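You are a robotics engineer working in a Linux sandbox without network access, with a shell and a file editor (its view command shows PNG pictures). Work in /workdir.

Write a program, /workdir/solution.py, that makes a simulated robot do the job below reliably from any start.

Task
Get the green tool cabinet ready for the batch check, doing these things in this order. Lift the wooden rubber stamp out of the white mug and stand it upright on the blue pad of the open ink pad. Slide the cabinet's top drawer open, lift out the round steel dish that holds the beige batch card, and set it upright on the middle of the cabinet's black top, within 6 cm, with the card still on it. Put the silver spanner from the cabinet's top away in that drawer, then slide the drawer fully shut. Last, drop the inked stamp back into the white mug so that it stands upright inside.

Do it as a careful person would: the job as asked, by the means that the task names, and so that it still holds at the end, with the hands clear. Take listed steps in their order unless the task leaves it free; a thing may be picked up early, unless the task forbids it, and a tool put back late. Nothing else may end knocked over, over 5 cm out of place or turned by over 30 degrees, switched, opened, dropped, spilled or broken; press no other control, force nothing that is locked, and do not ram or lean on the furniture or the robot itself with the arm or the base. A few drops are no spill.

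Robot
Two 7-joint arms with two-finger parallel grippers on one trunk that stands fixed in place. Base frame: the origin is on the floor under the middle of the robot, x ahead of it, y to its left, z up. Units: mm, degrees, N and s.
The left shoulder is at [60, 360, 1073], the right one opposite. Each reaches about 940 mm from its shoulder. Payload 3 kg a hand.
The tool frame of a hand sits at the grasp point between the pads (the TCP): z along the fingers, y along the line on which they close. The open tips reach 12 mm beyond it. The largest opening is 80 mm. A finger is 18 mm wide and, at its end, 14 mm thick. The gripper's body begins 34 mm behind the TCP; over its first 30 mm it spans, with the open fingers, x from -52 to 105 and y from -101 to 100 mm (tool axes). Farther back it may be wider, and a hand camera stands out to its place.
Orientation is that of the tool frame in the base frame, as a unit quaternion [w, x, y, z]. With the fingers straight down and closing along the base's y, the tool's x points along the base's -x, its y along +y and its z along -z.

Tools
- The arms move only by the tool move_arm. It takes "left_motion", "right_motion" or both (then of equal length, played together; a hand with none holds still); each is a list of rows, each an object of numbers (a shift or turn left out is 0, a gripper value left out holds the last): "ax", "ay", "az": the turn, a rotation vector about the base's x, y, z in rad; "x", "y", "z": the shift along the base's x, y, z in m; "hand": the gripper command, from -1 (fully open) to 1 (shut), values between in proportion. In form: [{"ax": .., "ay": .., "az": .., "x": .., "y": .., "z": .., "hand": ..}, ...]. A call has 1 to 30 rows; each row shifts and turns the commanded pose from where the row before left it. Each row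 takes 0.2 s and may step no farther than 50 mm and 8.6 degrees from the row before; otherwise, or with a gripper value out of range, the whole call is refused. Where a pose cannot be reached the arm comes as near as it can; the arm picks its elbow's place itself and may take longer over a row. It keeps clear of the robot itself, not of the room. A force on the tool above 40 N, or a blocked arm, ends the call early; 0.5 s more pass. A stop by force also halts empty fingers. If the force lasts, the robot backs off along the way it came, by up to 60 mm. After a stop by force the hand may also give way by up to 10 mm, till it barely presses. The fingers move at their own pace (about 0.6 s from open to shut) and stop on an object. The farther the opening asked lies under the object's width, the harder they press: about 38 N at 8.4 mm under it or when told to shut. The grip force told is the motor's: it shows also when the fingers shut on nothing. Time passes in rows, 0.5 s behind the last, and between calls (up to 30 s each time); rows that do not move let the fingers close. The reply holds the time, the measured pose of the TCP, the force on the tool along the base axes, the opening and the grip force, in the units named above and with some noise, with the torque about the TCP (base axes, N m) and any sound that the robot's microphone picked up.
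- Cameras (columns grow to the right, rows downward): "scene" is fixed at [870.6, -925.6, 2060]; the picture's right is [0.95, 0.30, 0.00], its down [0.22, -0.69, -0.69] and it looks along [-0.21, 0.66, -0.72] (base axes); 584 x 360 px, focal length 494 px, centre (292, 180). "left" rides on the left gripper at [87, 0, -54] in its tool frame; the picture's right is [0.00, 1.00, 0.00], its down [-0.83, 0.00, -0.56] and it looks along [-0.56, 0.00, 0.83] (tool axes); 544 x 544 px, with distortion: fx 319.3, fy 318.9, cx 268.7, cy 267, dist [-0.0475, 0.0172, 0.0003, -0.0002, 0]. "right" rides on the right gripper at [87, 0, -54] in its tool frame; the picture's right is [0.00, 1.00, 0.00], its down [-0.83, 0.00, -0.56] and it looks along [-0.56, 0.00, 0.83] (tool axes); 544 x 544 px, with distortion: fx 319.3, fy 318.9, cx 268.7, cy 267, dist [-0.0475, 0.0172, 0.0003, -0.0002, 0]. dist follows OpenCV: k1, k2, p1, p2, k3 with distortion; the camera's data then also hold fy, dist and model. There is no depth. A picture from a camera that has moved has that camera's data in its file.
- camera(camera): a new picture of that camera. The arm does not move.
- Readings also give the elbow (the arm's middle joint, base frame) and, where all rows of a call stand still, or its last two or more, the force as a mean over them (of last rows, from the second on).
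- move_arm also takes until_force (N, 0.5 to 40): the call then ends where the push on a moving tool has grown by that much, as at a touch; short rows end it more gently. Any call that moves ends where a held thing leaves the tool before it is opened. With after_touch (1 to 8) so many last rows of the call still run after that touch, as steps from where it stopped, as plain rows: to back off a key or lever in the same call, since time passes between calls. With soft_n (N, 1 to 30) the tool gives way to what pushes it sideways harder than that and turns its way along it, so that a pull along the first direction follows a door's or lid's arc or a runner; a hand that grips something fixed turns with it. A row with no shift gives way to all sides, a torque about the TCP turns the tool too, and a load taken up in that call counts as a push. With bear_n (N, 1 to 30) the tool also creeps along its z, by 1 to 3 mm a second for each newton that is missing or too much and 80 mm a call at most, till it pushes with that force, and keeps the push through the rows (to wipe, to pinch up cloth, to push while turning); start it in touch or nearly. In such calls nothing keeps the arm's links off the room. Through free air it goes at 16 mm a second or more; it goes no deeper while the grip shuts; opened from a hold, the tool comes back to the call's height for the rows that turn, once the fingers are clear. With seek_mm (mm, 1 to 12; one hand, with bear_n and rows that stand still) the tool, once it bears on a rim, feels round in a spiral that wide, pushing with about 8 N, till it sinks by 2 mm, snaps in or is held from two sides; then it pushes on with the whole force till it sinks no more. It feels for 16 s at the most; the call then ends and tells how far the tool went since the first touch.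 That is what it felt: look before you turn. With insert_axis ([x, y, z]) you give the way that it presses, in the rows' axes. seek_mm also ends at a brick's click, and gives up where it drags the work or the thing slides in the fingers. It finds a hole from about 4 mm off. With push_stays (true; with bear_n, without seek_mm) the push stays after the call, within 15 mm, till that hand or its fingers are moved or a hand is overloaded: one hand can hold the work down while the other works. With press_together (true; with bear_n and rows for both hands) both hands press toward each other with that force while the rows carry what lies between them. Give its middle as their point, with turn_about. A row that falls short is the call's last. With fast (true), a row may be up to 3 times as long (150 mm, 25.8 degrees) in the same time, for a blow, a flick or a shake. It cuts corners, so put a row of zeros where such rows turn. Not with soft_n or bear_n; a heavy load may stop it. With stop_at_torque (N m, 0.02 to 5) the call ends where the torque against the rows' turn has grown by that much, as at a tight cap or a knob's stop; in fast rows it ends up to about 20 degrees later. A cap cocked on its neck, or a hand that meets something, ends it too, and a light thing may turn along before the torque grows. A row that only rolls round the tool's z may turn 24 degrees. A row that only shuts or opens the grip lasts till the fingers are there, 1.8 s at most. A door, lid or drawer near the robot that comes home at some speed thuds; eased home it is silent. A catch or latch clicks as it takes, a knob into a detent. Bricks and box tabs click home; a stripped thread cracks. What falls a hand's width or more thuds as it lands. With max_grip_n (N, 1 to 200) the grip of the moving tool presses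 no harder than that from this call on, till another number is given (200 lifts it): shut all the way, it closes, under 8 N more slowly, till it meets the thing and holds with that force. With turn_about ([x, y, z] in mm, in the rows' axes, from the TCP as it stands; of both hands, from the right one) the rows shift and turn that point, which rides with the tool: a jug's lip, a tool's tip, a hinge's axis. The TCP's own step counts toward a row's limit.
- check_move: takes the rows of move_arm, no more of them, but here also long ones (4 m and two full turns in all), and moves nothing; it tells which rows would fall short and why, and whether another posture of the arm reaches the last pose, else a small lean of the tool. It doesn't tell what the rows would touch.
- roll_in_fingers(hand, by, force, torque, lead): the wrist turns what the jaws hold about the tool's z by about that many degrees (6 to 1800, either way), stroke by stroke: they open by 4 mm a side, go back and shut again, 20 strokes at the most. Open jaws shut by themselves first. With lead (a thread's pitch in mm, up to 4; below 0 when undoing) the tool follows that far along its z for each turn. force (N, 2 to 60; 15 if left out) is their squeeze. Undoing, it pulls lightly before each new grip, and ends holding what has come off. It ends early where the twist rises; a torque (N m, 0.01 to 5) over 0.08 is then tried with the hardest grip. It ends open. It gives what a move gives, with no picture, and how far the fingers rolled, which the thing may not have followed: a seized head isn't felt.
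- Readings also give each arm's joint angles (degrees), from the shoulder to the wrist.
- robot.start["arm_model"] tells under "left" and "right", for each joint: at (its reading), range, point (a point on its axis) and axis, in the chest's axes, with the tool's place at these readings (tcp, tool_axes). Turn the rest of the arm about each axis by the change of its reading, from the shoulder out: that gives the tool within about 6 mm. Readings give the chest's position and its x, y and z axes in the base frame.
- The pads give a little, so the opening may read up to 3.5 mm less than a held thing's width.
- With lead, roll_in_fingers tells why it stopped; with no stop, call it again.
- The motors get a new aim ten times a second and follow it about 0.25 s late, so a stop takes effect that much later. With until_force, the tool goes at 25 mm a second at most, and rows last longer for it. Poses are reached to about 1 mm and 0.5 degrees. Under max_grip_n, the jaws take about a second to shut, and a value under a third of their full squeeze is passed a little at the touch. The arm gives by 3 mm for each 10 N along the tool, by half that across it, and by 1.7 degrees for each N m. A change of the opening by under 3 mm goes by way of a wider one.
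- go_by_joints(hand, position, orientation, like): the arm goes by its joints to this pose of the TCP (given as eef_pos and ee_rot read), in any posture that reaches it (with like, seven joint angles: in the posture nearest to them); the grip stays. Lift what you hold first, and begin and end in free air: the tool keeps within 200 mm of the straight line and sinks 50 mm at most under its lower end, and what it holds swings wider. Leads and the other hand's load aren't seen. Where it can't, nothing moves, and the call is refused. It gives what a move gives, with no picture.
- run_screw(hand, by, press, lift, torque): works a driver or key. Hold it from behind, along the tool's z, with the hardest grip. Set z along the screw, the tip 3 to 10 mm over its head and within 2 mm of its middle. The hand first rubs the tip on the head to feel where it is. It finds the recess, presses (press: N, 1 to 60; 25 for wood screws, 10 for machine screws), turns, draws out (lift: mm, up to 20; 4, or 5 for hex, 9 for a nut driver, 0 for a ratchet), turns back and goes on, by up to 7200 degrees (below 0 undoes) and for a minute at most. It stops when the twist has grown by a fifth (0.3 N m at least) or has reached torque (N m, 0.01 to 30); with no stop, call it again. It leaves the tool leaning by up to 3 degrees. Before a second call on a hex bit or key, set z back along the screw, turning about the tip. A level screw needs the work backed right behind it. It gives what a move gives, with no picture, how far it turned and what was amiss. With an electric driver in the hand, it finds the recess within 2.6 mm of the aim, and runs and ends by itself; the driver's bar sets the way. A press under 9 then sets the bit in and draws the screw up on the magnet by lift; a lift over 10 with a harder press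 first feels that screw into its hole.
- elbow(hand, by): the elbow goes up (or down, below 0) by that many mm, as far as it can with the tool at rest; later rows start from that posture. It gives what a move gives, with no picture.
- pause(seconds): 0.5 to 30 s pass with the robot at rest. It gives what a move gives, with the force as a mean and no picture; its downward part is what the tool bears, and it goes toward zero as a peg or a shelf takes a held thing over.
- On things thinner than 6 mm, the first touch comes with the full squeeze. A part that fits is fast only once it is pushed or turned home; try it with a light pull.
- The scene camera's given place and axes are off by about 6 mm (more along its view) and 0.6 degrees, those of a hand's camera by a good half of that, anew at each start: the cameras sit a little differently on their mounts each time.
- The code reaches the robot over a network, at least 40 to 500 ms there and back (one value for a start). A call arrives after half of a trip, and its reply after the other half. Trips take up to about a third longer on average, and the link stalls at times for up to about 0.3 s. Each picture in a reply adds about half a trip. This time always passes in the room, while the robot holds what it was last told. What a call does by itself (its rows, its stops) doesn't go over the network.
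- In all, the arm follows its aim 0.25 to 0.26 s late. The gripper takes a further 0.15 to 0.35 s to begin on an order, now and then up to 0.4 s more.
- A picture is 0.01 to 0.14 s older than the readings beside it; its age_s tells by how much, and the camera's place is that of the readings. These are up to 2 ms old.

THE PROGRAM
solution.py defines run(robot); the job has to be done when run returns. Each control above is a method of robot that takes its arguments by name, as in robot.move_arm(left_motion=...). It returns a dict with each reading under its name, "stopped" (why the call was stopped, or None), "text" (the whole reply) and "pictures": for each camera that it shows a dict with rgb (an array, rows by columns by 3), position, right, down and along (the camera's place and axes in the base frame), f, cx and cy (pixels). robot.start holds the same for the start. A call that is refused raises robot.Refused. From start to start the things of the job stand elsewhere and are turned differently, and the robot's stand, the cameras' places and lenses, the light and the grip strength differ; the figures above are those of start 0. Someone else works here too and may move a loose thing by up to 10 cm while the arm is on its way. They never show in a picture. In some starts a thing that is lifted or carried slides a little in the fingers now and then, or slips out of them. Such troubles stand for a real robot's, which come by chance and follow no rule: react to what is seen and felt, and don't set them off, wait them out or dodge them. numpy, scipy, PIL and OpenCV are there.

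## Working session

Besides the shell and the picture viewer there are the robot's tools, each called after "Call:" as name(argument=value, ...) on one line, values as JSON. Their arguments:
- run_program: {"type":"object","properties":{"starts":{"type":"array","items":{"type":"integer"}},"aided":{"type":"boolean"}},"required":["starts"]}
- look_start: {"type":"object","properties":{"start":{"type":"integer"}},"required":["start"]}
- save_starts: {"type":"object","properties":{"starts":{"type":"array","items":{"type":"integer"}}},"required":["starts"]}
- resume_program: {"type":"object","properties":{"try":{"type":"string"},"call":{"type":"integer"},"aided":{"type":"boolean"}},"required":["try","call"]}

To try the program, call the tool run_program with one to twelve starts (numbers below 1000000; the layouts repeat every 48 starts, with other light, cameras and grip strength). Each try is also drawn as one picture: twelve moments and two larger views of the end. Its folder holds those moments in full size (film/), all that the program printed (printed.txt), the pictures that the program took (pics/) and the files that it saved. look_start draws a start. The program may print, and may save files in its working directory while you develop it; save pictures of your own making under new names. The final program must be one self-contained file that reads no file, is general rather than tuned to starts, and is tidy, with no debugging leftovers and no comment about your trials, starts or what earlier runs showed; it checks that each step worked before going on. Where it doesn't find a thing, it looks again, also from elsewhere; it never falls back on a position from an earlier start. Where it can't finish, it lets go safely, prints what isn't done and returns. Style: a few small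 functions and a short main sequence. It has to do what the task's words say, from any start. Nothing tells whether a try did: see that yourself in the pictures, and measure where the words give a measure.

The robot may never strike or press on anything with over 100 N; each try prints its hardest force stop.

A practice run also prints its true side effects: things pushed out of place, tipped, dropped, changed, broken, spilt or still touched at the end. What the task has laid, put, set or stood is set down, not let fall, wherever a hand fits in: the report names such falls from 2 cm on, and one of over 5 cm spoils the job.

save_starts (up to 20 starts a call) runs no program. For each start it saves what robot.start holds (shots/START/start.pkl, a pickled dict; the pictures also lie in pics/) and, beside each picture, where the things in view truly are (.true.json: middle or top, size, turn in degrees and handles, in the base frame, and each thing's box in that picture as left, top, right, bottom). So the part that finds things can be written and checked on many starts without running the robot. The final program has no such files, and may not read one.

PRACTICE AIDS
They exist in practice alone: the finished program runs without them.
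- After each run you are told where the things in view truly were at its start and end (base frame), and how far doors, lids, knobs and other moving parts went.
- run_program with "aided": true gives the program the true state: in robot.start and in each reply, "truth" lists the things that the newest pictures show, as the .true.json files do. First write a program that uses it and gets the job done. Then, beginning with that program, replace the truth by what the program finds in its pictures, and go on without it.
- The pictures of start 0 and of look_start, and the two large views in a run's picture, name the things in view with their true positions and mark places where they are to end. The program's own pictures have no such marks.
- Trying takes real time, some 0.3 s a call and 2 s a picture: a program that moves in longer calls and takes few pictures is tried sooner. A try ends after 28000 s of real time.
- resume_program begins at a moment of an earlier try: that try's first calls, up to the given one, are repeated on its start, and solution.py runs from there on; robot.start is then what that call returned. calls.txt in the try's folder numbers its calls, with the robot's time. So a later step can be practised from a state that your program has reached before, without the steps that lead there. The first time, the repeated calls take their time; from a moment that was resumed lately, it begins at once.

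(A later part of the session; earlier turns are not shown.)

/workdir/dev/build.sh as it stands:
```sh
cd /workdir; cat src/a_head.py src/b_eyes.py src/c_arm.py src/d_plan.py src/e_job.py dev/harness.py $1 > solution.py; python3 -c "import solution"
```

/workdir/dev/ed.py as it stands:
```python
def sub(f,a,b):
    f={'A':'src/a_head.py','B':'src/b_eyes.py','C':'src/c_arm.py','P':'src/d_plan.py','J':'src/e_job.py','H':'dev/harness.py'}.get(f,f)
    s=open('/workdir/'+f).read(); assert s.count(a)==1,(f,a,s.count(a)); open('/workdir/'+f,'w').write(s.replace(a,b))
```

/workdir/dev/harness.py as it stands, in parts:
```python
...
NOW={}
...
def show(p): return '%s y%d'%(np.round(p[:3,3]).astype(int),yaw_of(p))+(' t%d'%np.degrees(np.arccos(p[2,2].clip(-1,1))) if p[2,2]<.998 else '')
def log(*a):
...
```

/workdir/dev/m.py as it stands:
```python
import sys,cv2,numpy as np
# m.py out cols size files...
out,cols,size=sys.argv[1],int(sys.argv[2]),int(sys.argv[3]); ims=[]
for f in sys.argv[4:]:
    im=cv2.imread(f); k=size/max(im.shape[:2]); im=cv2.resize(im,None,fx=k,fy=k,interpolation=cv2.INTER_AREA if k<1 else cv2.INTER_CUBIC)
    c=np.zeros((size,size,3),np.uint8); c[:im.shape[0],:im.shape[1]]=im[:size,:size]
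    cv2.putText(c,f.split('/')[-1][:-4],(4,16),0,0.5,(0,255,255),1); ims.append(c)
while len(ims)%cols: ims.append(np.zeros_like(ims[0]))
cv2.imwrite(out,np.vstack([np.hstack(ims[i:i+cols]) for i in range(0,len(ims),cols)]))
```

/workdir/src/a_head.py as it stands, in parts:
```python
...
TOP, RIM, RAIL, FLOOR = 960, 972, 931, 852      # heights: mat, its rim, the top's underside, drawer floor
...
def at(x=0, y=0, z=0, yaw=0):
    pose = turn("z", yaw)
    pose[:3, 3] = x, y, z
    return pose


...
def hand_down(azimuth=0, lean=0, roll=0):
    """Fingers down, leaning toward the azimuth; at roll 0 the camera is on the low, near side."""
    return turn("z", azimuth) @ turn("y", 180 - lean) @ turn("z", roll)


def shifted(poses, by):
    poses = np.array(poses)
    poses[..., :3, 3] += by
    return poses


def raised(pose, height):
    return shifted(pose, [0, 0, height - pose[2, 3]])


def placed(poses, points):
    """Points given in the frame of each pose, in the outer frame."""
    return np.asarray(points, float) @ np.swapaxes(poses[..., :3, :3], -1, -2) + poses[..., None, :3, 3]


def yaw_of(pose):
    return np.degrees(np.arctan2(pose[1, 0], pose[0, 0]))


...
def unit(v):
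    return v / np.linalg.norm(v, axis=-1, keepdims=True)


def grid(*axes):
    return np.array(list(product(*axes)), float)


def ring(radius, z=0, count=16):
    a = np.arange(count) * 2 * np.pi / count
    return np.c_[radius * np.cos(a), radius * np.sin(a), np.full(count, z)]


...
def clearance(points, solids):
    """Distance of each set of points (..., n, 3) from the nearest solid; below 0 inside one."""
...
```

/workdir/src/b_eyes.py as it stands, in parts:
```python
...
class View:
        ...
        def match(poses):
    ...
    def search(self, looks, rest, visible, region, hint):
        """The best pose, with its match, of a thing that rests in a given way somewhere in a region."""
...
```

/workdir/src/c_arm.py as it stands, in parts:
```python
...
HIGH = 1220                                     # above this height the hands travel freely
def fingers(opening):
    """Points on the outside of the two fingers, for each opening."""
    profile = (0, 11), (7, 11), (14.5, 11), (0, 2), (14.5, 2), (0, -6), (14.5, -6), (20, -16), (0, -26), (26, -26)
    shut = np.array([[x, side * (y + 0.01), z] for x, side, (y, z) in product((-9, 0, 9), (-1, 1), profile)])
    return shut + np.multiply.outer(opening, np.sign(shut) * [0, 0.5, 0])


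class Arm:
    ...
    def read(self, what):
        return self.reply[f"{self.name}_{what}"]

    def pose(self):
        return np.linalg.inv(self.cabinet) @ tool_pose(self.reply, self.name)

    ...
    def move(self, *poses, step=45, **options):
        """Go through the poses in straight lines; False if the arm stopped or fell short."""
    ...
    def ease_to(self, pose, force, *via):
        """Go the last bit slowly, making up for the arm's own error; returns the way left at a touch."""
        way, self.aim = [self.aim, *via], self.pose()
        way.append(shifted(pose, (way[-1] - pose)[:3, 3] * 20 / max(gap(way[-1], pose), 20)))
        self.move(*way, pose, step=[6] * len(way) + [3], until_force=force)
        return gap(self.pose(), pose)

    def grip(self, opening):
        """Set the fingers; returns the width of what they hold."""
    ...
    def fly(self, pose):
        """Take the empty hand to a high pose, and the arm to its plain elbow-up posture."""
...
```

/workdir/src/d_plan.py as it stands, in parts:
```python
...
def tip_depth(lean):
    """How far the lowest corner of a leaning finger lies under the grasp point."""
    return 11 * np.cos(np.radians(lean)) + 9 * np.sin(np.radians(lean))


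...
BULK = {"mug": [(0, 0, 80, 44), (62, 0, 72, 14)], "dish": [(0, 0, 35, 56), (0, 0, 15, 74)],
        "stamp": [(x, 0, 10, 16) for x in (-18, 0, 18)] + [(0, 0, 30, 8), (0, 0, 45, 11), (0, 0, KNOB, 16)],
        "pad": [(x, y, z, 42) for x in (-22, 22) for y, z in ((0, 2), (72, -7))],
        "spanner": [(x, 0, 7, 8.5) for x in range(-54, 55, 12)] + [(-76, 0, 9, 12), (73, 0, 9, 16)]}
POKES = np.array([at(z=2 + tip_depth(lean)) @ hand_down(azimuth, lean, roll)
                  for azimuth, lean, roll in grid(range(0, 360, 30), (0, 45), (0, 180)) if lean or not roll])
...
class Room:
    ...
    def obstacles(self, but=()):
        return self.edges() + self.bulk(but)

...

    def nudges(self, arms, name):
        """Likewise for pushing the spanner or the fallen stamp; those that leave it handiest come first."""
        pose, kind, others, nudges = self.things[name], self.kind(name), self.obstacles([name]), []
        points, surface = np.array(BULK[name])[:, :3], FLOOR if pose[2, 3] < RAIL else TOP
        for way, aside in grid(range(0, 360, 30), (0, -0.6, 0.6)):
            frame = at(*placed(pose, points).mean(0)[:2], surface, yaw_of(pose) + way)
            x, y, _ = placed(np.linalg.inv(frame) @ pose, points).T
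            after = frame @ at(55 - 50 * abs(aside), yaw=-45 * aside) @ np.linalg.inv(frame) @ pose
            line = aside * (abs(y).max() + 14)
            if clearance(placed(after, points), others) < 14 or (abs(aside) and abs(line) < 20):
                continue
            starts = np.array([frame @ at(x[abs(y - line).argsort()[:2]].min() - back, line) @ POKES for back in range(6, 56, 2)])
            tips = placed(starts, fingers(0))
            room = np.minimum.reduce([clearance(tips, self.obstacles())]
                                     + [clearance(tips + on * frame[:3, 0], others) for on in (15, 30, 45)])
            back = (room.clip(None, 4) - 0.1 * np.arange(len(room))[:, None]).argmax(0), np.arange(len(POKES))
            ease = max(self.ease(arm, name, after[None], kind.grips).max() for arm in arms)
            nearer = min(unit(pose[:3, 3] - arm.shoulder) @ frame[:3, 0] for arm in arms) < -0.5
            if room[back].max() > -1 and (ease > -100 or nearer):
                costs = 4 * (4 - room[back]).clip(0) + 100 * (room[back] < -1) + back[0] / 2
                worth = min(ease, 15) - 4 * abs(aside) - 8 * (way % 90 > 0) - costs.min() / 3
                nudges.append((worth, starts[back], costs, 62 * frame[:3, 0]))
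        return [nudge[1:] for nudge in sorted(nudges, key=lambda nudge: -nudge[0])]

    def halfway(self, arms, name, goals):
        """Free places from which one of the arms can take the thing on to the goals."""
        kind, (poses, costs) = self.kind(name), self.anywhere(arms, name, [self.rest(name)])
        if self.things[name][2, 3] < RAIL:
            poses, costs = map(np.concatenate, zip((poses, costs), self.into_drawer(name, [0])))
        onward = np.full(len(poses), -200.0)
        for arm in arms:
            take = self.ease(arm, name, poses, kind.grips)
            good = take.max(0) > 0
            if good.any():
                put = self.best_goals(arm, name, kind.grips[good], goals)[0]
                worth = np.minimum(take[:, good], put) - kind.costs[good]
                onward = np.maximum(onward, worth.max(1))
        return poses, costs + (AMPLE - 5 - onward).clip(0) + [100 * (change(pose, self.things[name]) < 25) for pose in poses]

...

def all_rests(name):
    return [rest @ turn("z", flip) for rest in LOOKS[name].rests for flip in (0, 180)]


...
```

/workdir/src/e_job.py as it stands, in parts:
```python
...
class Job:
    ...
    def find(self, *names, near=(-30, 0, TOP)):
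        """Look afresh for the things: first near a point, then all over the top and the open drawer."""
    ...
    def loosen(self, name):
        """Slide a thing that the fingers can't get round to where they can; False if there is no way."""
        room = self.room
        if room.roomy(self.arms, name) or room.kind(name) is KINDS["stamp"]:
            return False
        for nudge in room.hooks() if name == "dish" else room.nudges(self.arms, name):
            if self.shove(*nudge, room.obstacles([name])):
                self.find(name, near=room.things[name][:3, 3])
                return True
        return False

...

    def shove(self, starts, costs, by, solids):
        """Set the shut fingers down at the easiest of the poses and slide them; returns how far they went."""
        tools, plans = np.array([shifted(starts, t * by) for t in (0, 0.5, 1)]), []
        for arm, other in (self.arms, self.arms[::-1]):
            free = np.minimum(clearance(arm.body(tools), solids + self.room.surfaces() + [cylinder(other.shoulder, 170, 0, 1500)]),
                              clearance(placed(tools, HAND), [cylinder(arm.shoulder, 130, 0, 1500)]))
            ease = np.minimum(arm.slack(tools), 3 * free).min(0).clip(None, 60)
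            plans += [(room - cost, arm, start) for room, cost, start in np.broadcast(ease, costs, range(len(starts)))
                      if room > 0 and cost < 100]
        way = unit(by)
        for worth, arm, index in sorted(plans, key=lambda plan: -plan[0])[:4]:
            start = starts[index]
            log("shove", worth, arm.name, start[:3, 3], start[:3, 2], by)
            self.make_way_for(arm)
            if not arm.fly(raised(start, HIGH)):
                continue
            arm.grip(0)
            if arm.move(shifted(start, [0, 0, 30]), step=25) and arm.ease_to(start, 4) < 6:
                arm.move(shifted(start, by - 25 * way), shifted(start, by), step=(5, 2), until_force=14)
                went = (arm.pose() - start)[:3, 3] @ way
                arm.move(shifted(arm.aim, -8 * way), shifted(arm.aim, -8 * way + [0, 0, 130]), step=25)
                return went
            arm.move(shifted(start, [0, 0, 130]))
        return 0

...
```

```bash
cd /workdir; sh dev/build.sh; cat runs/052_start553/calls.txt | sed -n 110,340p | cut -c1-110 | head -120; ls runs/052_start553/pics | wc -l
```

```text
110 262.9 s go_by_joints
111 263.3 s camera
112 269.5 s go_by_joints
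113 270.6 s move_arm
114 273.2 s move_arm
115 276.0 s move_arm
116 279.5 s move_arm
117 281.7 s move_arm
118 283.1 s move_arm
119 285.2 s go_by_joints
120 285.5 s camera
121 292.1 s go_by_joints
122 293.2 s move_arm
123 295.8 s move_arm
124 298.6 s move_arm
125 301.8 s move_arm
126 304.0 s move_arm
127 305.6 s move_arm
128 307.7 s go_by_joints
129 308.1 s camera
130 319.5 s go_by_joints
131 320.9 s move_arm
132 324.7 s go_by_joints
133 326.2 s move_arm
134 326.5 s camera
135 330.3 s move_arm
136 332.9 s move_arm
137 334.4 s move_arm
138 336.1 s move_arm
139 337.6 s move_arm
140 339.4 s move_arm
141 340.9 s move_arm
142 343.9 s go_by_joints
143 346.6 s go_by_joints
144 346.9 s camera
145 358.1 s move_arm
146 361.6 s go_by_joints
147 363.0 s move_arm
148 363.4 s camera
149 366.6 s move_arm
150 369.2 s move_arm
151 370.4 s move_arm
152 372.1 s move_arm
153 373.7 s move_arm
154 375.5 s move_arm
155 376.9 s move_arm
156 380.4 s go_by_joints
157 380.8 s camera
158 392.6 s go_by_joints
159 394.2 s move_arm
160 397.5 s go_by_joints
161 398.9 s move_arm
162 399.2 s camera
163 402.1 s move_arm
164 404.6 s move_arm
165 405.9 s move_arm
166 407.7 s move_arm
167 409.2 s move_arm
168 411.1 s move_arm
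169 412.6 s move_arm
170 415.9 s go_by_joints
171 418.6 s go_by_joints
172 418.9 s camera
173 430.8 s move_arm
174 434.4 s go_by_joints
175 435.8 s move_arm
176 436.2 s camera
177 439.4 s move_arm
178 441.8 s move_arm
179 443.6 s move_arm
180 445.3 s move_arm
181 446.9 s move_arm
182 448.6 s move_arm
183 450.1 s move_arm
184 453.6 s go_by_joints
185 454.0 s camera
186 466.4 s go_by_joints
187 468.0 s move_arm
188 470.9 s go_by_joints
189 472.4 s move_arm
190 472.7 s camera
191 475.7 s move_arm
192 478.2 s move_arm
193 479.6 s move_arm
194 481.4 s move_arm
195 482.9 s move_arm
196 484.9 s move_arm
197 486.3 s move_arm
198 489.3 s go_by_joints
199 491.9 s go_by_joints
200 492.3 s camera
201 504.6 s move_arm
202 508.0 s go_by_joints
203 509.4 s move_arm
204 509.7 s camera
205 512.9 s move_arm
206 515.3 s move_arm
207 516.7 s move_arm
208 518.5 s move_arm
209 520.0 s move_arm
210 521.9 s move_arm
211 523.3 s move_arm
212 526.7 s go_by_joints
213 527.1 s camera
214 538.3 s move_arm
215 541.6 s go_by_joints
216 543.0 s move_arm
217 543.4 s camera
218 546.4 s move_arm
219 548.9 s move_arm
220 550.1 s move_arm
221 551.9 s move_arm
222 553.4 s move_arm
223 555.2 s move_arm
224 556.6 s move_arm
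225 560.0 s go_by_joints
226 560.4 s camera
227 572.4 s move_arm
228 575.7 s go_by_joints
229 577.1 s move_arm
108
```

Call:
run_program(starts=[553], aided=true)

```text
start 553: the program ran to its end; ended at 414 s after 174 calls; force stops 0; side effects: none; picture: runs/053_start553/film.png
truly, at the start (base frame, mm): rubber stamp middle [720.0, -300.0, 1003.0], turned 0.0 degrees; ink pad top [890.0, 102.0, 974.0], turned 73.0 degrees; top tool cabinet drawer middle [719.0, -100.0, 872.0], slid to 0.0 (shut 0.0, open 375.0); tool cabinet top top [818.0, -100.0, 960.0], turned -90.0 degrees; spanner middle [616.0, -170.0, 964.0], turned -83.0 degrees; enamel mug middle [735.0, -300.0, 1000.0], turned 0.0 degrees
truly, at the end (base frame, mm): rubber stamp middle [720.0, -298.0, 1003.0], turned 0.0 degrees; ink pad top [890.0, 102.0, 974.0], turned 73.0 degrees; top tool cabinet drawer middle [719.0, -100.0, 872.0], slid to -0.0 (shut 0.0, open 375.0); steel parts dish middle [818.0, -108.0, 977.0], turned 138.0 degrees; tool cabinet top top [818.0, -100.0, 960.0], turned -90.0 degrees; enamel mug middle [734.0, -300.0, 1000.0], turned 0.0 degrees
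truly, parts that move: top tool cabinet drawer slides from 0 (shut) to 375 (open) mm: 0 at the start, 0 to 363.9 on the way, -0 at the end; second tool cabinet drawer slides from 0 (shut) to 375 (open) mm: 0 at the start, 0 to 0 on the way, 0 at the end; third tool cabinet drawer slides from 0 (shut) to 375 (open) mm: 0 at the start, 0 to 0 on the way, 0 at the end; fourth tool cabinet drawer slides from 0 (shut) to 375 (open) mm: 0 at the start, 0 to 0 on the way, 0 at the end
```

```bash
cd /workdir && grep -n "plan spanner" -A22 runs/053_start553/log.txt | grep -v "see dish\|see pad\|see mug\|see stamp" | cut -c1-190 | head -70; sed -n 78,112p runs/052_start553/calls.txt | tr '\n' ';'; echo; ls runs/052_start553/pics | grep png | tr '\n' ' '; ls runs/052_start553; cat dev/mkresume.py
```

```text
125:plan spanner -32.4 left True False
126-shove 50.0 right [-156.5  -62.   973. ] [ 0. -0. -1.] [-61.6  -7.2   0. ]
127-#84 199.7 R move 3  [ -63.2  -45.8 1217.4] F [ 0  0 -1] w 21.3 q [16 23 -1 70  6 72 69]
128-#85 201.4 R go_b 0  [-156.   -62.6 1220. ] F [0 0 0] w 21.3 q [16 14  2 78  0 88 41]
129-#86 202.8 R move 1  [-156.   -62.5 1220. ] F [0 0 0] w 0.0 q [16 14  2 78  0 88 41]
130-#87 205.4 R move 9  [-159.   -60.4 1003.8] F [0 0 1] w 0.0 q [ 19  18  -1 105   1  57  41]
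131-#88 208.6 R move 10 4 [-153.8  -64.1  972.3] F [-1  0  0] w 0.0 q [ 19  21  -2 106   0  54  41] stopped in row 10 (right hand): touch
132-#89 213.5 R move 21 14 [-210.1  -67.3  974.8] F [1 0 0] w 0.0 q [ 20  11  -1 119   0  49  42] stopped in row 20 (right hand): touch
133-#90 215.8 R move 7  [-202.7  -65.  1103. ] F [0 1 0] w 0.0 q [ 19   6  -1 107   0  67  42]
134-#91 217.2 R move 3  [-202.5  -67.9 1220.1] F [ 0  0 -1] w 0.0 q [19  5  0 91  0 84 41]
135-#92 219.9 R go_b 0  [-431.4  -67.8 1370.3] F [0 1 0] w 0.0 q [ 32 -30   0 105  -4  98  31]
136-#93 camera right
139-   see spanner! 0.67 [-131   -1  960] y-81 err [ 1.1 -3.9 -0. ]
140:plan spanner 18.8 left True False
141-#94 227.5 R go_b 0  [-324.3 -456.9 1349.8] F [0 0 0] w 0.0 q [-22  -9  -2  87   0 102   0]
142-#95 229.0 L move 1  [-323.5  669.5 1349.9] F [0 0 0] w 26.1 q [-20  -9  -4  87   0 102   0]
143-#96 231.8 L go_b 0  [-190.5   43.4 1219.6] F [0 1 0] w 26.1 q [ 35  38   4  41  -3 101 -44]
144-#97 233.4 L move 3  [-144.8   11.1 1099.1] F [ 0 -1 -1] w 26.1 q [ 35  50   4  39  -4  91 -44]
145-#98 camera left
146-   see spanner! 0.96 [-134    3  960] y-81 err [-1.9 -0.3 -0. ]
147-#99 236.9 L move 6  [-132.6    3.4  996.5] F [ 1 -1 -1] w 26.1 q [ 34  51   5  51  -4  77 -43]
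148-#100 239.6 L move 9 4 [-135.3    2.2  973.2] F [0 1 0] w 26.1 q [ 35  52   2  54  -2  74 -44]
149-#101 241.0 L move 1  [-135.3    2.2  973.3] F [-1  1  1] w 13.0 q [ 35  52   2  54  -2  74 -44]
150-#102 243.4 L move 8  [-143.     8.1 1083. ] F [ 0 -1 -1] w 12.4 q [ 35  51   3  40  -2  90 -44]
151-#103 camera left
152-#104 247.8 L move 12  [-403.     1.1 1082.9] F [ 1  0 -1] w 12.4 q [ 52   6   0 109   0  65  52]
153-#105 camera left
154-#106 250.6 L move 6  [-405.6    2.7  975.2] F [-1  0  0] w 12.4 q [ 52  12   1 118   0  50  53]
155-      off [-3.   2.7  0.2] lean 0
156-#107 256.8 L move 26 3 [-401.2   -2.1  865.5] F [0 0 0] w 12.4 q [ 54  24  -2 119   1  37  52] stopped in row 24 (left hand): touch
157-early 0.7634797746432849
158-#108 258.2 L move 1  [-402.3   -2.2  865.2] F [1 0 0] w 24.0 q [ 54  24  -2 119   1  37  52]
159-#109 261.1 L move 10  [-402.5   -3.9 1098.4] F [ 0  0 -1] w 24.0 q [ 53   6   0 107   0  67  53]
160-#110 262.1 L move 1  [-403.7   -1.  1096.1] F [1 1 0] w 24.0 q [ 53   6   0 107   0  67  53]
161-#111 camera left
162-   see spanner! 0.88 [-403   -2  853] y0 err [-0.5  0.1  0.5]
78 183.1 s move_arm;79 188.9 s move_arm;80 190.3 s move_arm;81 192.2 s move_arm;82 193.2 s move_arm;83 193.6 s camera;84 198.8 s move_arm;85 200.6 s go_by_joints;86 202.0 s move_arm;87 204.6 s move_arm;88 207.5 s move_arm;89 211.1 s move_arm;90 213.3 s move_arm;91 214.7 s move_arm;92 216.8 s go_by_joints;93 217.2 s camera;94 224.4 s go_by_joints;95 225.4 s move_arm;96 228.1 s move_arm;97 230.9 s move_arm;98 234.1 s move_arm;99 236.3 s move_arm;100 237.7 s move_arm;101 240.0 s go_by_joints;102 240.3 s camera;103 247.1 s go_by_joints;104 248.1 s move_arm;105 250.8 s move_arm;106 253.6 s move_arm;107 256.9 s move_arm;108 259.3 s move_arm;109 260.8 s move_arm;110 262.9 s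 go_by_joints;111 263.3 s camera;112 269.5 s go_by_joints;
000_left.png 000_right.png 000_scene.png 004_right.png 006_right.png 011_right.png 018_right.png 020_right.png 028_right.png 037_left.png 043_left.png 046_left.png 048_left.png 056_left.png 088_right.png 093_right.png 099_right.png 102_right.png 109_right.png 121_right.png 131_right.png 142_right.png 152_right.png 163_right.png 169_left.png 180_right.png 185_right.png 194_right.png 200_left.png 211_right.png 215_right.png 225_right.png 231_left.png 242_right.png 246_right.png 256_right.png 260_right.png 270_right.png 275_right.png 284_right.png 289_right.png 298_right.png 303_right.png 312_right.png 318_left.png 328_right.png 334_left.png 344_right.png 349_right.png 358_right.png 363_right.png 372_right.png 376_right.png 386_right.png calls.txt
film
film.png
pics
printed.txt
solution.py
# mkresume.py run shot 'python body'  -> dev/resume.py (state of that shot inlined)
import sys,pickle,glob,numpy as np
run,n,body=sys.argv[1],int(sys.argv[2]),sys.argv[3]
mounts={}
for f in sorted(glob.glob(f'runs/{run}/shot*.pkl'))[1:]:
    r=pickle.load(open(f,'rb')); mounts[list(r['pictures'])[0]]=r['state']['mount'].tolist()
for h in ('left','right'): mounts.setdefault(h,np.eye(4).tolist())
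st=pickle.load(open(f'runs/{run}/shot{n:03d}.pkl','rb'))['state']
open('dev/resume.py','w').write(f'''

def _run(robot):
    job=Job.__new__(Job); NOW['job']=job; job.robot=robot; job.room=room=Room(); e=job.eyes=Eyes.__new__(Eyes); e.robot=robot; e.room=room
    e.mounts={{k:np.array(v) for k,v in {mounts}.items()}}; e.cabinet=np.array({st['cabinet'].tolist()})
    room.drawer={float(st['drawer'])}; room.things={{k:np.array(v) for k,v in { {k:v.tolist() for k,v in st['things'].items()} }.items()}}
    job.arms=[Arm(robot,n,e.cabinet) for n in ('left','right')]
    try: {body}
    except Failed as why: print('FAILED',why)
    job.stand_clear()
''')
```

```bash
cd /workdir && P=runs/052_start553/pics; python dev/m.py /tmp/m.png 4 380 $P/088_right.png $P/093_right.png $P/099_right.png $P/102_right.png $P/109_right.png $P/121_right.png $P/131_right.png $P/142_right.png $P/152_right.png $P/163_right.png $P/169_left.png $P/180_right.png; grep -c . runs/052_start553/calls.txt; grep -n camera runs/052_start553/calls.txt | head -22 | tr '\n' ';'
```

```text
335
3:3 7.0 s camera;5:5 8.8 s camera;9:9 21.6 s camera;14:14 31.2 s camera;16:16 34.9 s camera;22:22 46.5 s camera;28:28 59.4 s camera;33:33 69.4 s camera;35:35 73.9 s camera;37:37 76.8 s camera;43:43 88.7 s camera;66:66 153.9 s camera;70:70 164.4 s camera;75:75 175.7 s camera;77:77 181.4 s camera;83:83 193.6 s camera;93:93 217.2 s camera;102:102 240.3 s camera;111:111 263.3 s camera;120:120 285.5 s camera;129:129 308.1 s camera;134:134 326.5 s camera;
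```

View /tmp/m.png

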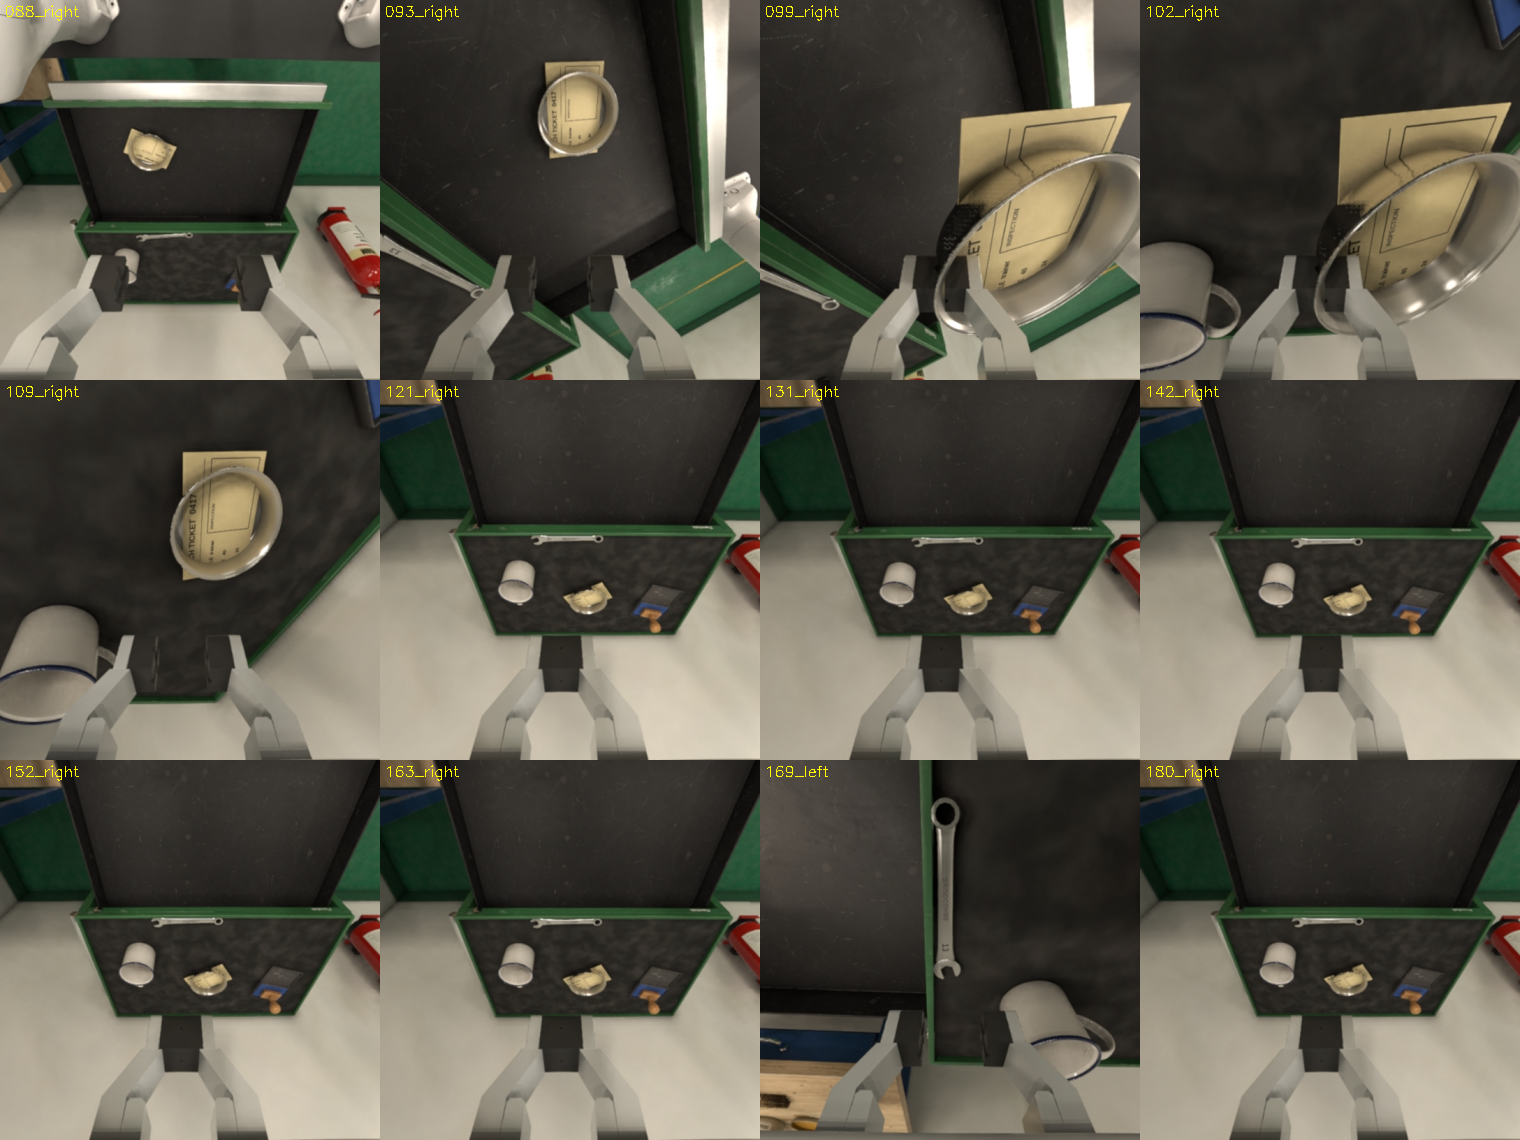

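```bash
cd /workdir; python3 - <<'E'
import glob,re
for f in sorted(glob.glob('runs/*/log.txt')):
    L=open(f).read().split('\n')
    for i,l in enumerate(L):
        if l.startswith('shove') and i and re.match(r'plan spanner',L[i-1]) :
            before=[k for k in L[:i] if 'see spanner' in k][-1:] 
            after=[k for k in L[i:] if 'see spanner!' in k][:1]
            g=lambda x: re.search(r'\[.*?\] y\S+',x[0])[0] if x and re.search(r'\[.*?\] y\S+',x[0]) else None
            print(f[5:-8],L[i-1].split()[2],re.sub(' +',' ',l[l.index('['):]),g(before),'->',g(after))
E
```

```text
021_start25 -32.0 [-211.5 -71.7 976.1] [ 0.7 0.1 -0.7] [61.6 7.2 0. ] [-204  -69  960] y-83 -> [-140  -63  960] y-77
021_start37 -13.7 [-155.7 -125.4 976.1] [ 0.4 -0.6 -0.7] [-3.2 61.9 0. ] [-102 -100  960] y-177 -> [-102  -66  960] y160
025_start60 -33.0 [-211.3 -42.3 976.1] [ 0.7 0.1 -0.7] [61.5 7.8 0. ] [-201  -39  960] y-83 -> [-135  -24  960] y-51
025_start66 -32.5 [-207.9 -29. 976.1] [ 0.7 -0. -0.7] [62. -0.6 0. ] [-118   34  960] y89 -> [-116   29  960] y90
026_start73 -32.3 [-212. -70.7 976.1] [ 0.7 0.1 -0.7] [61.6 7.1 0. ] [-203  -71  960] y-83 -> [-135  -56  960] y-57
026_start85 -inf [-155.8 -125.3 976.1] [ 0.4 -0.6 -0.7] [-3.1 61.9 0. ] [-104  -99  960] y-177 -> [-101  -63  960] y161
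047_start546 -32.3 [-211.6 -29.2 976.1] [ 0.7 -0. -0.7] [62. -0.3 0. ] [-198  -31  960] y89 -> [-190  -31  960] y83
049_start25 -32.1 [-211.6 -71.2 976.1] [ 0.7 0.1 -0.7] [61.6 7.3 0. ] [-201  -73  960] y-84 -> [-142  -66  960] y-84
051_start25 -32.1 [-211.5 -71.1 976.1] [ 0.7 0.1 -0.7] [61.6 7.2 0. ] [-205  -69  960] y-83 -> [-140  -62  960] y-81
053_start553 -32.4 [-156.5 -62. 973. ] [ 0. -0. -1.] [-61.6 -7.2 0. ] [-205  -67  960] y-82 -> [-131   -1  960] y-81
```

```bash
cd /workdir && ls runs/053_start553/*.pkl | tr '\n' ' ' | cut -c1-900; cat > dev/drag.py <<'E'

def drag_test(job):
    room=job.room; arm=job.arms[1]
    for force,roll in ((4,0),(10,0)):
        job.find('spanner',near=room.things['spanner'][:3,3])
        sp=NOW['truth']['spanner'][0]; sp=np.linalg.inv(job.eyes.cabinet)@sp; log('plan true',show(sp))
        start=at(sp[0,3]+2,sp[1,3],TOP+4+11)@hand_down(0,0,roll)
        arm.fly(raised(start,HIGH)); arm.grip(0); arm.move(shifted(start,[0,0,25]),step=25)
        arm.ease_to(shifted(start,[0,0,-6]),3)
        arm.move(shifted(arm.aim,[40,0,0]),step=4,bear_n=force)
        arm.aim=arm.pose(); arm.move(shifted(arm.aim,[0,0,130]),step=25)
    job.find('spanner',near=room.things['spanner'][:3,3]); log('plan true',show(np.linalg.inv(job.eyes.cabinet)@NOW['truth']['spanner'][0]))
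E
python dev/mkresume.py 053_start553 83 'drag_test(job)' && sh dev/build.sh "dev/drag.py dev/resume.py" && echo ok
```

```text
runs/053_start553/shot000.pkl runs/053_start553/shot003.pkl runs/053_start553/shot005.pkl runs/053_start553/shot009.pkl runs/053_start553/shot014.pkl runs/053_start553/shot016.pkl runs/053_start553/shot022.pkl runs/053_start553/shot028.pkl runs/053_start553/shot033.pkl runs/053_start553/shot035.pkl runs/053_start553/shot037.pkl runs/053_start553/shot043.pkl runs/053_start553/shot066.pkl runs/053_start553/shot070.pkl runs/053_start553/shot075.pkl runs/053_start553/shot077.pkl runs/053_start553/shot083.pkl runs/053_start553/shot093.pkl runs/053_start553/shot098.pkl runs/053_start553/shot103.pkl runs/053_start553/shot105.pkl runs/053_start553/shot111.pkl runs/053_start553/shot131.pkl runs/053_start553/shot136.pkl runs/053_start553/shot141.pkl runs/053_start553/shot143.pkl runs/053_start553/shot149.pkl runs/053_start553/shot155.pkl runs/053_start553/shot160.pkl runs/053_start553/shot162.pkl 
ok
```

Call:
resume_program(try="052_start553", call=129, aided=true)

```text
start 553: the program ran to its end; ended at 353 s after 22 calls; force stops 0; side effects: none; picture: runs/054_start553/film.png
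truly, at the start (base frame, mm): rubber stamp middle [720.0, -300.0, 1003.0], turned 0.0 degrees; ink pad top [890.0, 102.0, 974.0], turned 73.0 degrees; top tool cabinet drawer middle [719.0, -100.0, 872.0], slid to 0.0 (shut 0.0, open 375.0); tool cabinet top top [818.0, -100.0, 960.0], turned -90.0 degrees; spanner middle [616.0, -170.0, 964.0], turned -83.0 degrees; enamel mug middle [735.0, -300.0, 1000.0], turned 0.0 degrees
truly, at the end (base frame, mm): rubber stamp middle [889.0, 101.0, 1013.0], turned 73.0 degrees; ink pad top [890.0, 102.0, 974.0], turned 73.0 degrees; top tool cabinet drawer middle [353.0, -100.0, 872.0], slid to 366.4 (shut 0.0, open 375.0); steel parts dish middle [817.0, -107.0, 977.0], turned 120.0 degrees; tool cabinet top top [818.0, -100.0, 960.0], turned -90.0 degrees; spanner middle [688.0, -170.0, 964.0], turned -76.0 degrees; top tool cabinet drawer inside top [443.0, -100.0, 852.0], turned -90.0 degrees; enamel mug middle [747.0, -309.0, 1000.0], turned -8.0 degrees
truly, parts that move: top tool cabinet drawer slides from 0 (shut) to 375 (open) mm: 0 at the start, 0 to 366.6 on the way, 366.4 at the end; second tool cabinet drawer slides from 0 (shut) to 375 (open) mm: 0 at the start, 0 to 0 on the way, 0 at the end; third tool cabinet drawer slides from 0 (shut) to 375 (open) mm: 0 at the start, 0 to 0 on the way, 0 at the end; fourth tool cabinet drawer slides from 0 (shut) to 375 (open) mm: 0 at the start, 0 to 0 on the way, 0 at the end
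```

```bash
cd /workdir; grep -v "see dish\|see pad\|see mug\|see stamp" runs/054_start553/log.txt | cut -c1-260
```

```text
#1 309.3 L go_b 0  [-323.7  668.6 1349.5] F [0 0 0] w 0.2 q [-26  -9   1  87   0 101   0]
#2 310.4 R go_b 0  [-431.8  -67.3 1369.7] F [-1  0  0] w 0.2 q [ 33 -30   0 106  -4  97  32]
#3 camera right
   see spanner! 0.77 [-210  -69  960] y-88 err [ 1.6 -4.4 -0. ]
plan true [-212  -65  960] y-88
#4 314.0 R go_b 0  [-209.5  -65.  1219.8] F [-1 -1  0] w 0.2 q [28  4 -9 92  0 84 19]
#5 315.1 R move 1  [-209.3  -65.2 1219.7] F [0 0 0] w 0.2 q [28  4 -9 92  0 84 19]
#6 317.7 R move 9  [-209.1  -64.4 1000.9] F [0 0 0] w 0.2 q [ 26  10  -8 117   2  53  18]
#7 320.3 R move 10 3 [-209.1  -65.3  978.4] F [ 0 -1  0] w 0.2 q [ 26  12  -7 118   2  51  17] stopped in row 8 (right hand): touch
#8 323.3 R move 11  [-169.   -65.1  978.3] F [-2  0  5] w 0.2 q [ 25  18  -8 109   3  54  15]
#9 325.3 R move 6  [-170.5  -65.7 1110.6] F [0 1 0] w 0.2 q [24 11 -7 98  2 71 16]
#10 326.7 R move 3  [-170.3  -68.4 1220.6] F [ 0  0 -1] w 0.2 q [24 11 -7 82  1 87 16]
      off [-1.3 -3.3  0.6] lean 0
#11 329.1 R go_b 0  [-440.3  -69.2 1369.6] F [ 0 -1  0] w 0.2 q [ 31 -31   1 107  -4  98  31]
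#12 camera right
   see spanner! 0.71 [-170  -68  960] y-83 err [ 1.7 -4.4 -0. ]
plan true [-172  -64  960] y-83
#13 333.0 R go_b 0  [-169.8  -64.2 1219.7] F [ 0  0 -1] w 0.2 q [24 12 -7 82  1 87 17]
#14 334.0 R move 1  [-169.7  -64.  1220.2] F [0 0 0] w 0.2 q [24 12 -7 82  1 87 17]
#15 336.8 R move 9  [-170.6  -64.5 1000.7] F [-1 -1  0] w 0.2 q [ 23  16  -6 108   2  56  17]
#16 339.4 R move 10 3 [-168.7  -63.7  978.2] F [0 0 1] w 0.2 q [ 23  18  -5 109   2  53  16] stopped in row 8 (right hand): touch
#17 342.4 R move 11  [-129.2  -63.7  978.1] F [-4  0 11] w 0.2 q [ 21  24  -5 100   3  56  15]
#18 344.5 R move 6  [-129.8  -64.5 1101.3] F [1 0 0] w 0.2 q [21 18 -5 89  2 72 16]
      off [-0.6 -0.8 -6.8] lean 1
#19 345.9 R move 3  [-129.1  -64.7 1216.9] F [ 1  0 -1] w 0.2 q [20 20 -5 70  2 90 16]
#20 348.4 R go_b 0  [-399.8  -68.7 1370.3] F [0 0 0] w 0.2 q [ 28 -26   1 102  -4  96  28]
#21 camera right
   see spanner! 0.74 [-130  -67  960] y-76 err [ 1.9 -3.5  0. ]
plan true [-132  -64  960] y-76
#22 352.9 R go_b 0  [-324.9 -457.  1350.2] F [ 0  0 -1] w 0.2 q [-25  -9   0  87   0 102   0]
cpu 3.596221646
```

```bash
cd /workdir && python3 - <<'E'
import glob,re
for f in sorted(glob.glob('runs/*/log.txt')):
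    L=open(f).read().split('\n')
    for i,l in enumerate(L):
        if l.startswith('shove') and i and re.match(r'plan stamp',L[i-1]) :
            before=[k for k in L[:i] if 'see stamp' in k][-1:] 
            after=[k for k in L[i:] if 'see stamp!' in k][:1]
            nxt=[k for k in L[i:] if k.startswith('plan')][:1]
            g=lambda x: re.sub(' +',' ',re.search(r'\[.*?\] y\S+( t\d+)?',x[0])[0]) if x and re.search(r'\[.*?\] y\S+',x[0]) else None
            print(f[5:-8],L[i-1].split()[2],re.sub(' +',' ',l[l.index('['):]),g(before),'->',g(after),nxt)
E
```

```text
027_start19 -267.9 [185.7 -88.8 976.1] [ 0.6 -0.4 -0.7] [-57.2 -23.9 0. ] [ 107 -107 976] y82 t89 -> [ 54 -127 976] y82 t89 ['plan stamp -256.2 left False']
027_start19 -296.4 [ 168.1 -120.8 976.1] [ 0.6 -0.4 -0.7] [-57.2 -23.9 0. ] [ 55 -128 976] y82 t89 -> [ 24 -140 976] y66 t89 ['plan stamp -256.5 left False']
027_start19 -217.9 [-134.9 -273.6 976.1] [ 0.7 0.3 -0.7] [57.9 22. 0. ] [ -93 -206 995] y80 t108 -> [ -58 -184 976] y6 t89 ['plan stamp -227.9 left False']
027_start43 -inf [ 69. 39.3 976.1] [ 0.7 -0.2 -0.7] [ 42.4 -45.2 -0. ] [ 77 -8 995] y-136 t108 -> [ 85 -21 995] y-128 t108 ['plan stamp -inf None False']
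027_start43 -inf [ 54.1 1.2 976.1] [ 0.7 -0.1 -0.7] [ 48.7 -38.4 -0. ] [ 85 -21 995] y-128 t108 -> [136 -34 995] y-87 t108 ['plan stamp -inf None False']
033_start2 -2.5 [-262. 78.3 973. ] [ 0. -0. -1.] [ 22.4 -57.8 0. ] [-268 30 995] y171 t108 -> [-254 -3 995] y-144 t108 ['plan stamp -1.9 left False']
033_start43 -304.3 [127.7 225.5 976.1] [ 0.6 -0.3 -0.7] [-50.8 -35.6 0. ] [ 68 181 976] y65 t89 -> [ 57 144 976] y94 t89 ['plan stamp -304.0 left False']
033_start5 -275.6 [ 125.1 -313.9 976.1] [ 0.5 0.5 -0.7] [-61. 11. 0.] [ 45 -313 995] y-160 t108 -> [ 49 -312 995] y-161 t108 ['plan relay stamp 5.8 right']
033_start5 -275.4 [ 125. -315.3 976.1] [ 0.5 0.5 -0.7] [-60.8 12. 0. ] [ 45 -313 995] y-161 t108 -> [ 54 -307 995] y-163 t108 ['plan relay stamp 3.1 right']
033_start5 -275.3 [ 125.6 -314.5 976.1] [ 0.5 0.5 -0.7] [-60.7 12.4 0. ] [ 46 -312 995] y-161 t108 -> [ 54 -306 995] y-162 t108 ['plan relay stamp 2.3 right']
048_start25 -171.9 [-213.6 -158. 976.1] [ 0.7 -0. -0.7] [ 29.3 -54.6 0. ] [-209 -197 976] y58 t89 -> [-179 -232 976] y46 t89 ['plan stamp 10.0 right False knob']
051_start47 -196.2 [ 30.3 -86.7 973. ] [ 0. -0. -1.] [-59.4 -17.7 0. ] [-29 -75 976] y16 t89 -> [-65 -86 976] y20 t89 ['plan stamp -190.9 left False T']
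051_start47 -185.6 [ 50.9 -83.7 973. ] [ 0. -0. -1.] [-59.9 -15.9 0. ] [ -8 -71 976] y14 t89 -> [-51 -78 976] y13 t89 ['plan stamp -190.9 left False T']
051_start47 -190.9 [ 8.4 -92.4 973. ] [ 0. -0. -1.] [-60.2 -15. 0. ] [-51 -78 976] y13 t89 -> [-85 -87 976] y15 t89 ['plan stamp -178.6 left False T']
```

```bash
cd /workdir && python3 - <<'E'
import sys; sys.path.insert(0,'dev')
from ed import sub
s=open('src/d_plan.py').read()
i=s.index('    def nudges(self, arms, name):'); j=s.index('    def halfway(self')
new='''    def nudges(self, arms, name):
        """Likewise for dragging the spanner or pushing the fallen stamp; those that leave it handiest come first."""
        pose, kind, others, nudges = self.things[name], self.kind(name), self.obstacles([name]), []
        for starts, costs, by, after in drags(pose) if name == "spanner" else pushes(pose):
            path = clearance(np.linspace(placed(pose, kind.outline), placed(after, kind.outline), 9), others)
            if path[-1] < 2 or path.min() < min(path[0], 2) - 1:
                continue
            tips = placed(starts, fingers(0))
            room = np.minimum.reduce([clearance(tips, others if name == "spanner" else self.obstacles())]
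                                     + [clearance(tips + t * by, others) for t in (0.25, 0.5, 0.75)])
            ease = max(self.ease(arm, name, after[None], kind.grips).max() for arm in arms)
            nearer = min(unit(pose[:3, 3] - arm.shoulder) @ unit(by) for arm in arms) < -0.5
            if room.max() > -1 and (ease > -100 or nearer):
                costs = costs + 4 * (4 - room).clip(0) + 100 * (room < -1)
                nudges.append((min(ease, 15) - costs.min() / 3, starts, costs, by))
        return [nudge[1:] for nudge in sorted(nudges, key=lambda nudge: -nudge[0])]

'''
s=s[:i]+new+s[j:]
s=s.replace('''def all_rests(name):''','''def drags(pose):
    """Ways to press on the spanner's middle and slide it: first poses of the fingers, costs, stroke and outcome."""
    starts = np.vstack([pose @ at(0, y, 5) @ POKES for y in (0, -5, 5)])
    for by in np.vstack([ring(35, count=12), ring(60, count=12)]):
        yield starts, np.repeat([0, 2, 2], len(POKES)) + 30 * (1 + starts[:, 2, 2]), by, shifted(pose, by)


def pushes(pose):
    """Likewise for pushing the fallen stamp, at its middle or off it."""
    points, backs = np.array(BULK["stamp"])[:, :3], np.arange(6, 56, 2)
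    for way, aside in grid(range(0, 360, 30), (0, -0.6, 0.6)):
        frame = at(*placed(pose, points).mean(0)[:2], TOP, yaw_of(pose) + way)
        x, y, _ = placed(np.linalg.inv(frame) @ pose, points).T
        line = aside * (abs(y).max() + 14)
        if not aside or abs(line) > 20:
            starts = np.vstack([frame @ at(x[abs(y - line).argsort()[:2]].min() - back, line) @ POKES for back in backs])
            costs = np.repeat(backs / 4, len(POKES)) + 12 * abs(aside) + 24 * (way % 90 > 0)
            yield starts, costs, 62 * frame[:3, 0], frame @ at(55 - 50 * abs(aside), yaw=-45 * aside) @ np.linalg.inv(frame) @ pose


def all_rests(name):''')
open('src/d_plan.py','w').write(s)
sub('J','''            if self.shove(*nudge, room.obstacles([name])):''','''            if self.shove(*nudge, room.obstacles([name]), press=name == "spanner"):''')
sub('J','''    def shove(self, starts, costs, by, solids):
        """Set the shut fingers down at the easiest of the poses and slide them; returns how far they went."""''','''    def shove(self, starts, costs, by, solids, press=False):
        """Set the shut fingers down at the easiest of the poses and slide them, if asked pressing down lightly;
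        returns how far they went."""''')
sub('J','''        way = unit(by)
''','''        way, manner = unit(by), dict(bear_n=5, insert_axis=[0, 0, -1]) if press else dict(until_force=14)
''')
sub('J','''step=(5, 2), until_force=14)''','''step=(5, 2), **manner)''')
sub('J','''arm.move(shifted(arm.aim, -8 * way), shifted(arm.aim, -8 * way + [0, 0, 130]), step=25)''','''arm.move(*(shifted(arm.aim, [0, 0, z] - 8 * way) for z in (6 * press, 130)), step=25)''')
E
cat > dev/drag.py <<'E'

def drag_test(job):
    room=job.room
    for by,azimuth in (([35,0,0],0),([0,45,0],0),([-35,0,0],0),([0,-30,0],60),([30,30,0],-60)):
        job.find('spanner',near=room.things['spanner'][:3,3]); sp=room.things['spanner']
        log('plan true',show(np.linalg.inv(job.eyes.cabinet)@NOW['truth']['spanner'][0]))
        starts=np.array([at(*sp[:3,3])@at(z=7+tip_depth(45))@hand_down(azimuth,45,r) for r in (0,180)])
        job.shove(starts,np.zeros(2),np.array(by,float),room.obstacles(['spanner']),press=True)
    job.find('spanner',near=room.things['spanner'][:3,3]); log('plan true',show(np.linalg.inv(job.eyes.cabinet)@NOW['truth']['spanner'][0]))
E
sh dev/build.sh "dev/drag.py dev/resume.py" && echo ok
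```

```text
ok
```

Call:
resume_program(try="052_start553", call=129, aided=true)

```text
start 553: the program ran to its end; ended at 425 s after 49 calls; force stops 0; side effects: none; picture: runs/055_start553/film.png
truly, at the start (base frame, mm): rubber stamp middle [720.0, -300.0, 1003.0], turned 0.0 degrees; ink pad top [890.0, 102.0, 974.0], turned 73.0 degrees; top tool cabinet drawer middle [719.0, -100.0, 872.0], slid to 0.0 (shut 0.0, open 375.0); tool cabinet top top [818.0, -100.0, 960.0], turned -90.0 degrees; spanner middle [616.0, -170.0, 964.0], turned -83.0 degrees; enamel mug middle [735.0, -300.0, 1000.0], turned 0.0 degrees
truly, at the end (base frame, mm): rubber stamp middle [889.0, 101.0, 1013.0], turned 73.0 degrees; ink pad top [890.0, 102.0, 974.0], turned 73.0 degrees; top tool cabinet drawer middle [353.0, -100.0, 872.0], slid to 366.4 (shut 0.0, open 375.0); steel parts dish middle [817.0, -107.0, 977.0], turned 120.0 degrees; tool cabinet top top [818.0, -100.0, 960.0], turned -90.0 degrees; spanner middle [639.0, -126.0, 964.0], turned -87.0 degrees; top tool cabinet drawer inside top [443.0, -100.0, 852.0], turned -90.0 degrees; enamel mug middle [735.0, -300.0, 1000.0], turned 0.0 degrees
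truly, parts that move: top tool cabinet drawer slides from 0 (shut) to 375 (open) mm: 0 at the start, 0 to 366.4 on the way, 366.4 at the end; second tool cabinet drawer slides from 0 (shut) to 375 (open) mm: 0 at the start, 0 to 0 on the way, 0 at the end; third tool cabinet drawer slides from 0 (shut) to 375 (open) mm: 0 at the start, 0 to 0 on the way, 0 at the end; fourth tool cabinet drawer slides from 0 (shut) to 375 (open) mm: 0 at the start, 0 to 0 on the way, 0 at the end
```

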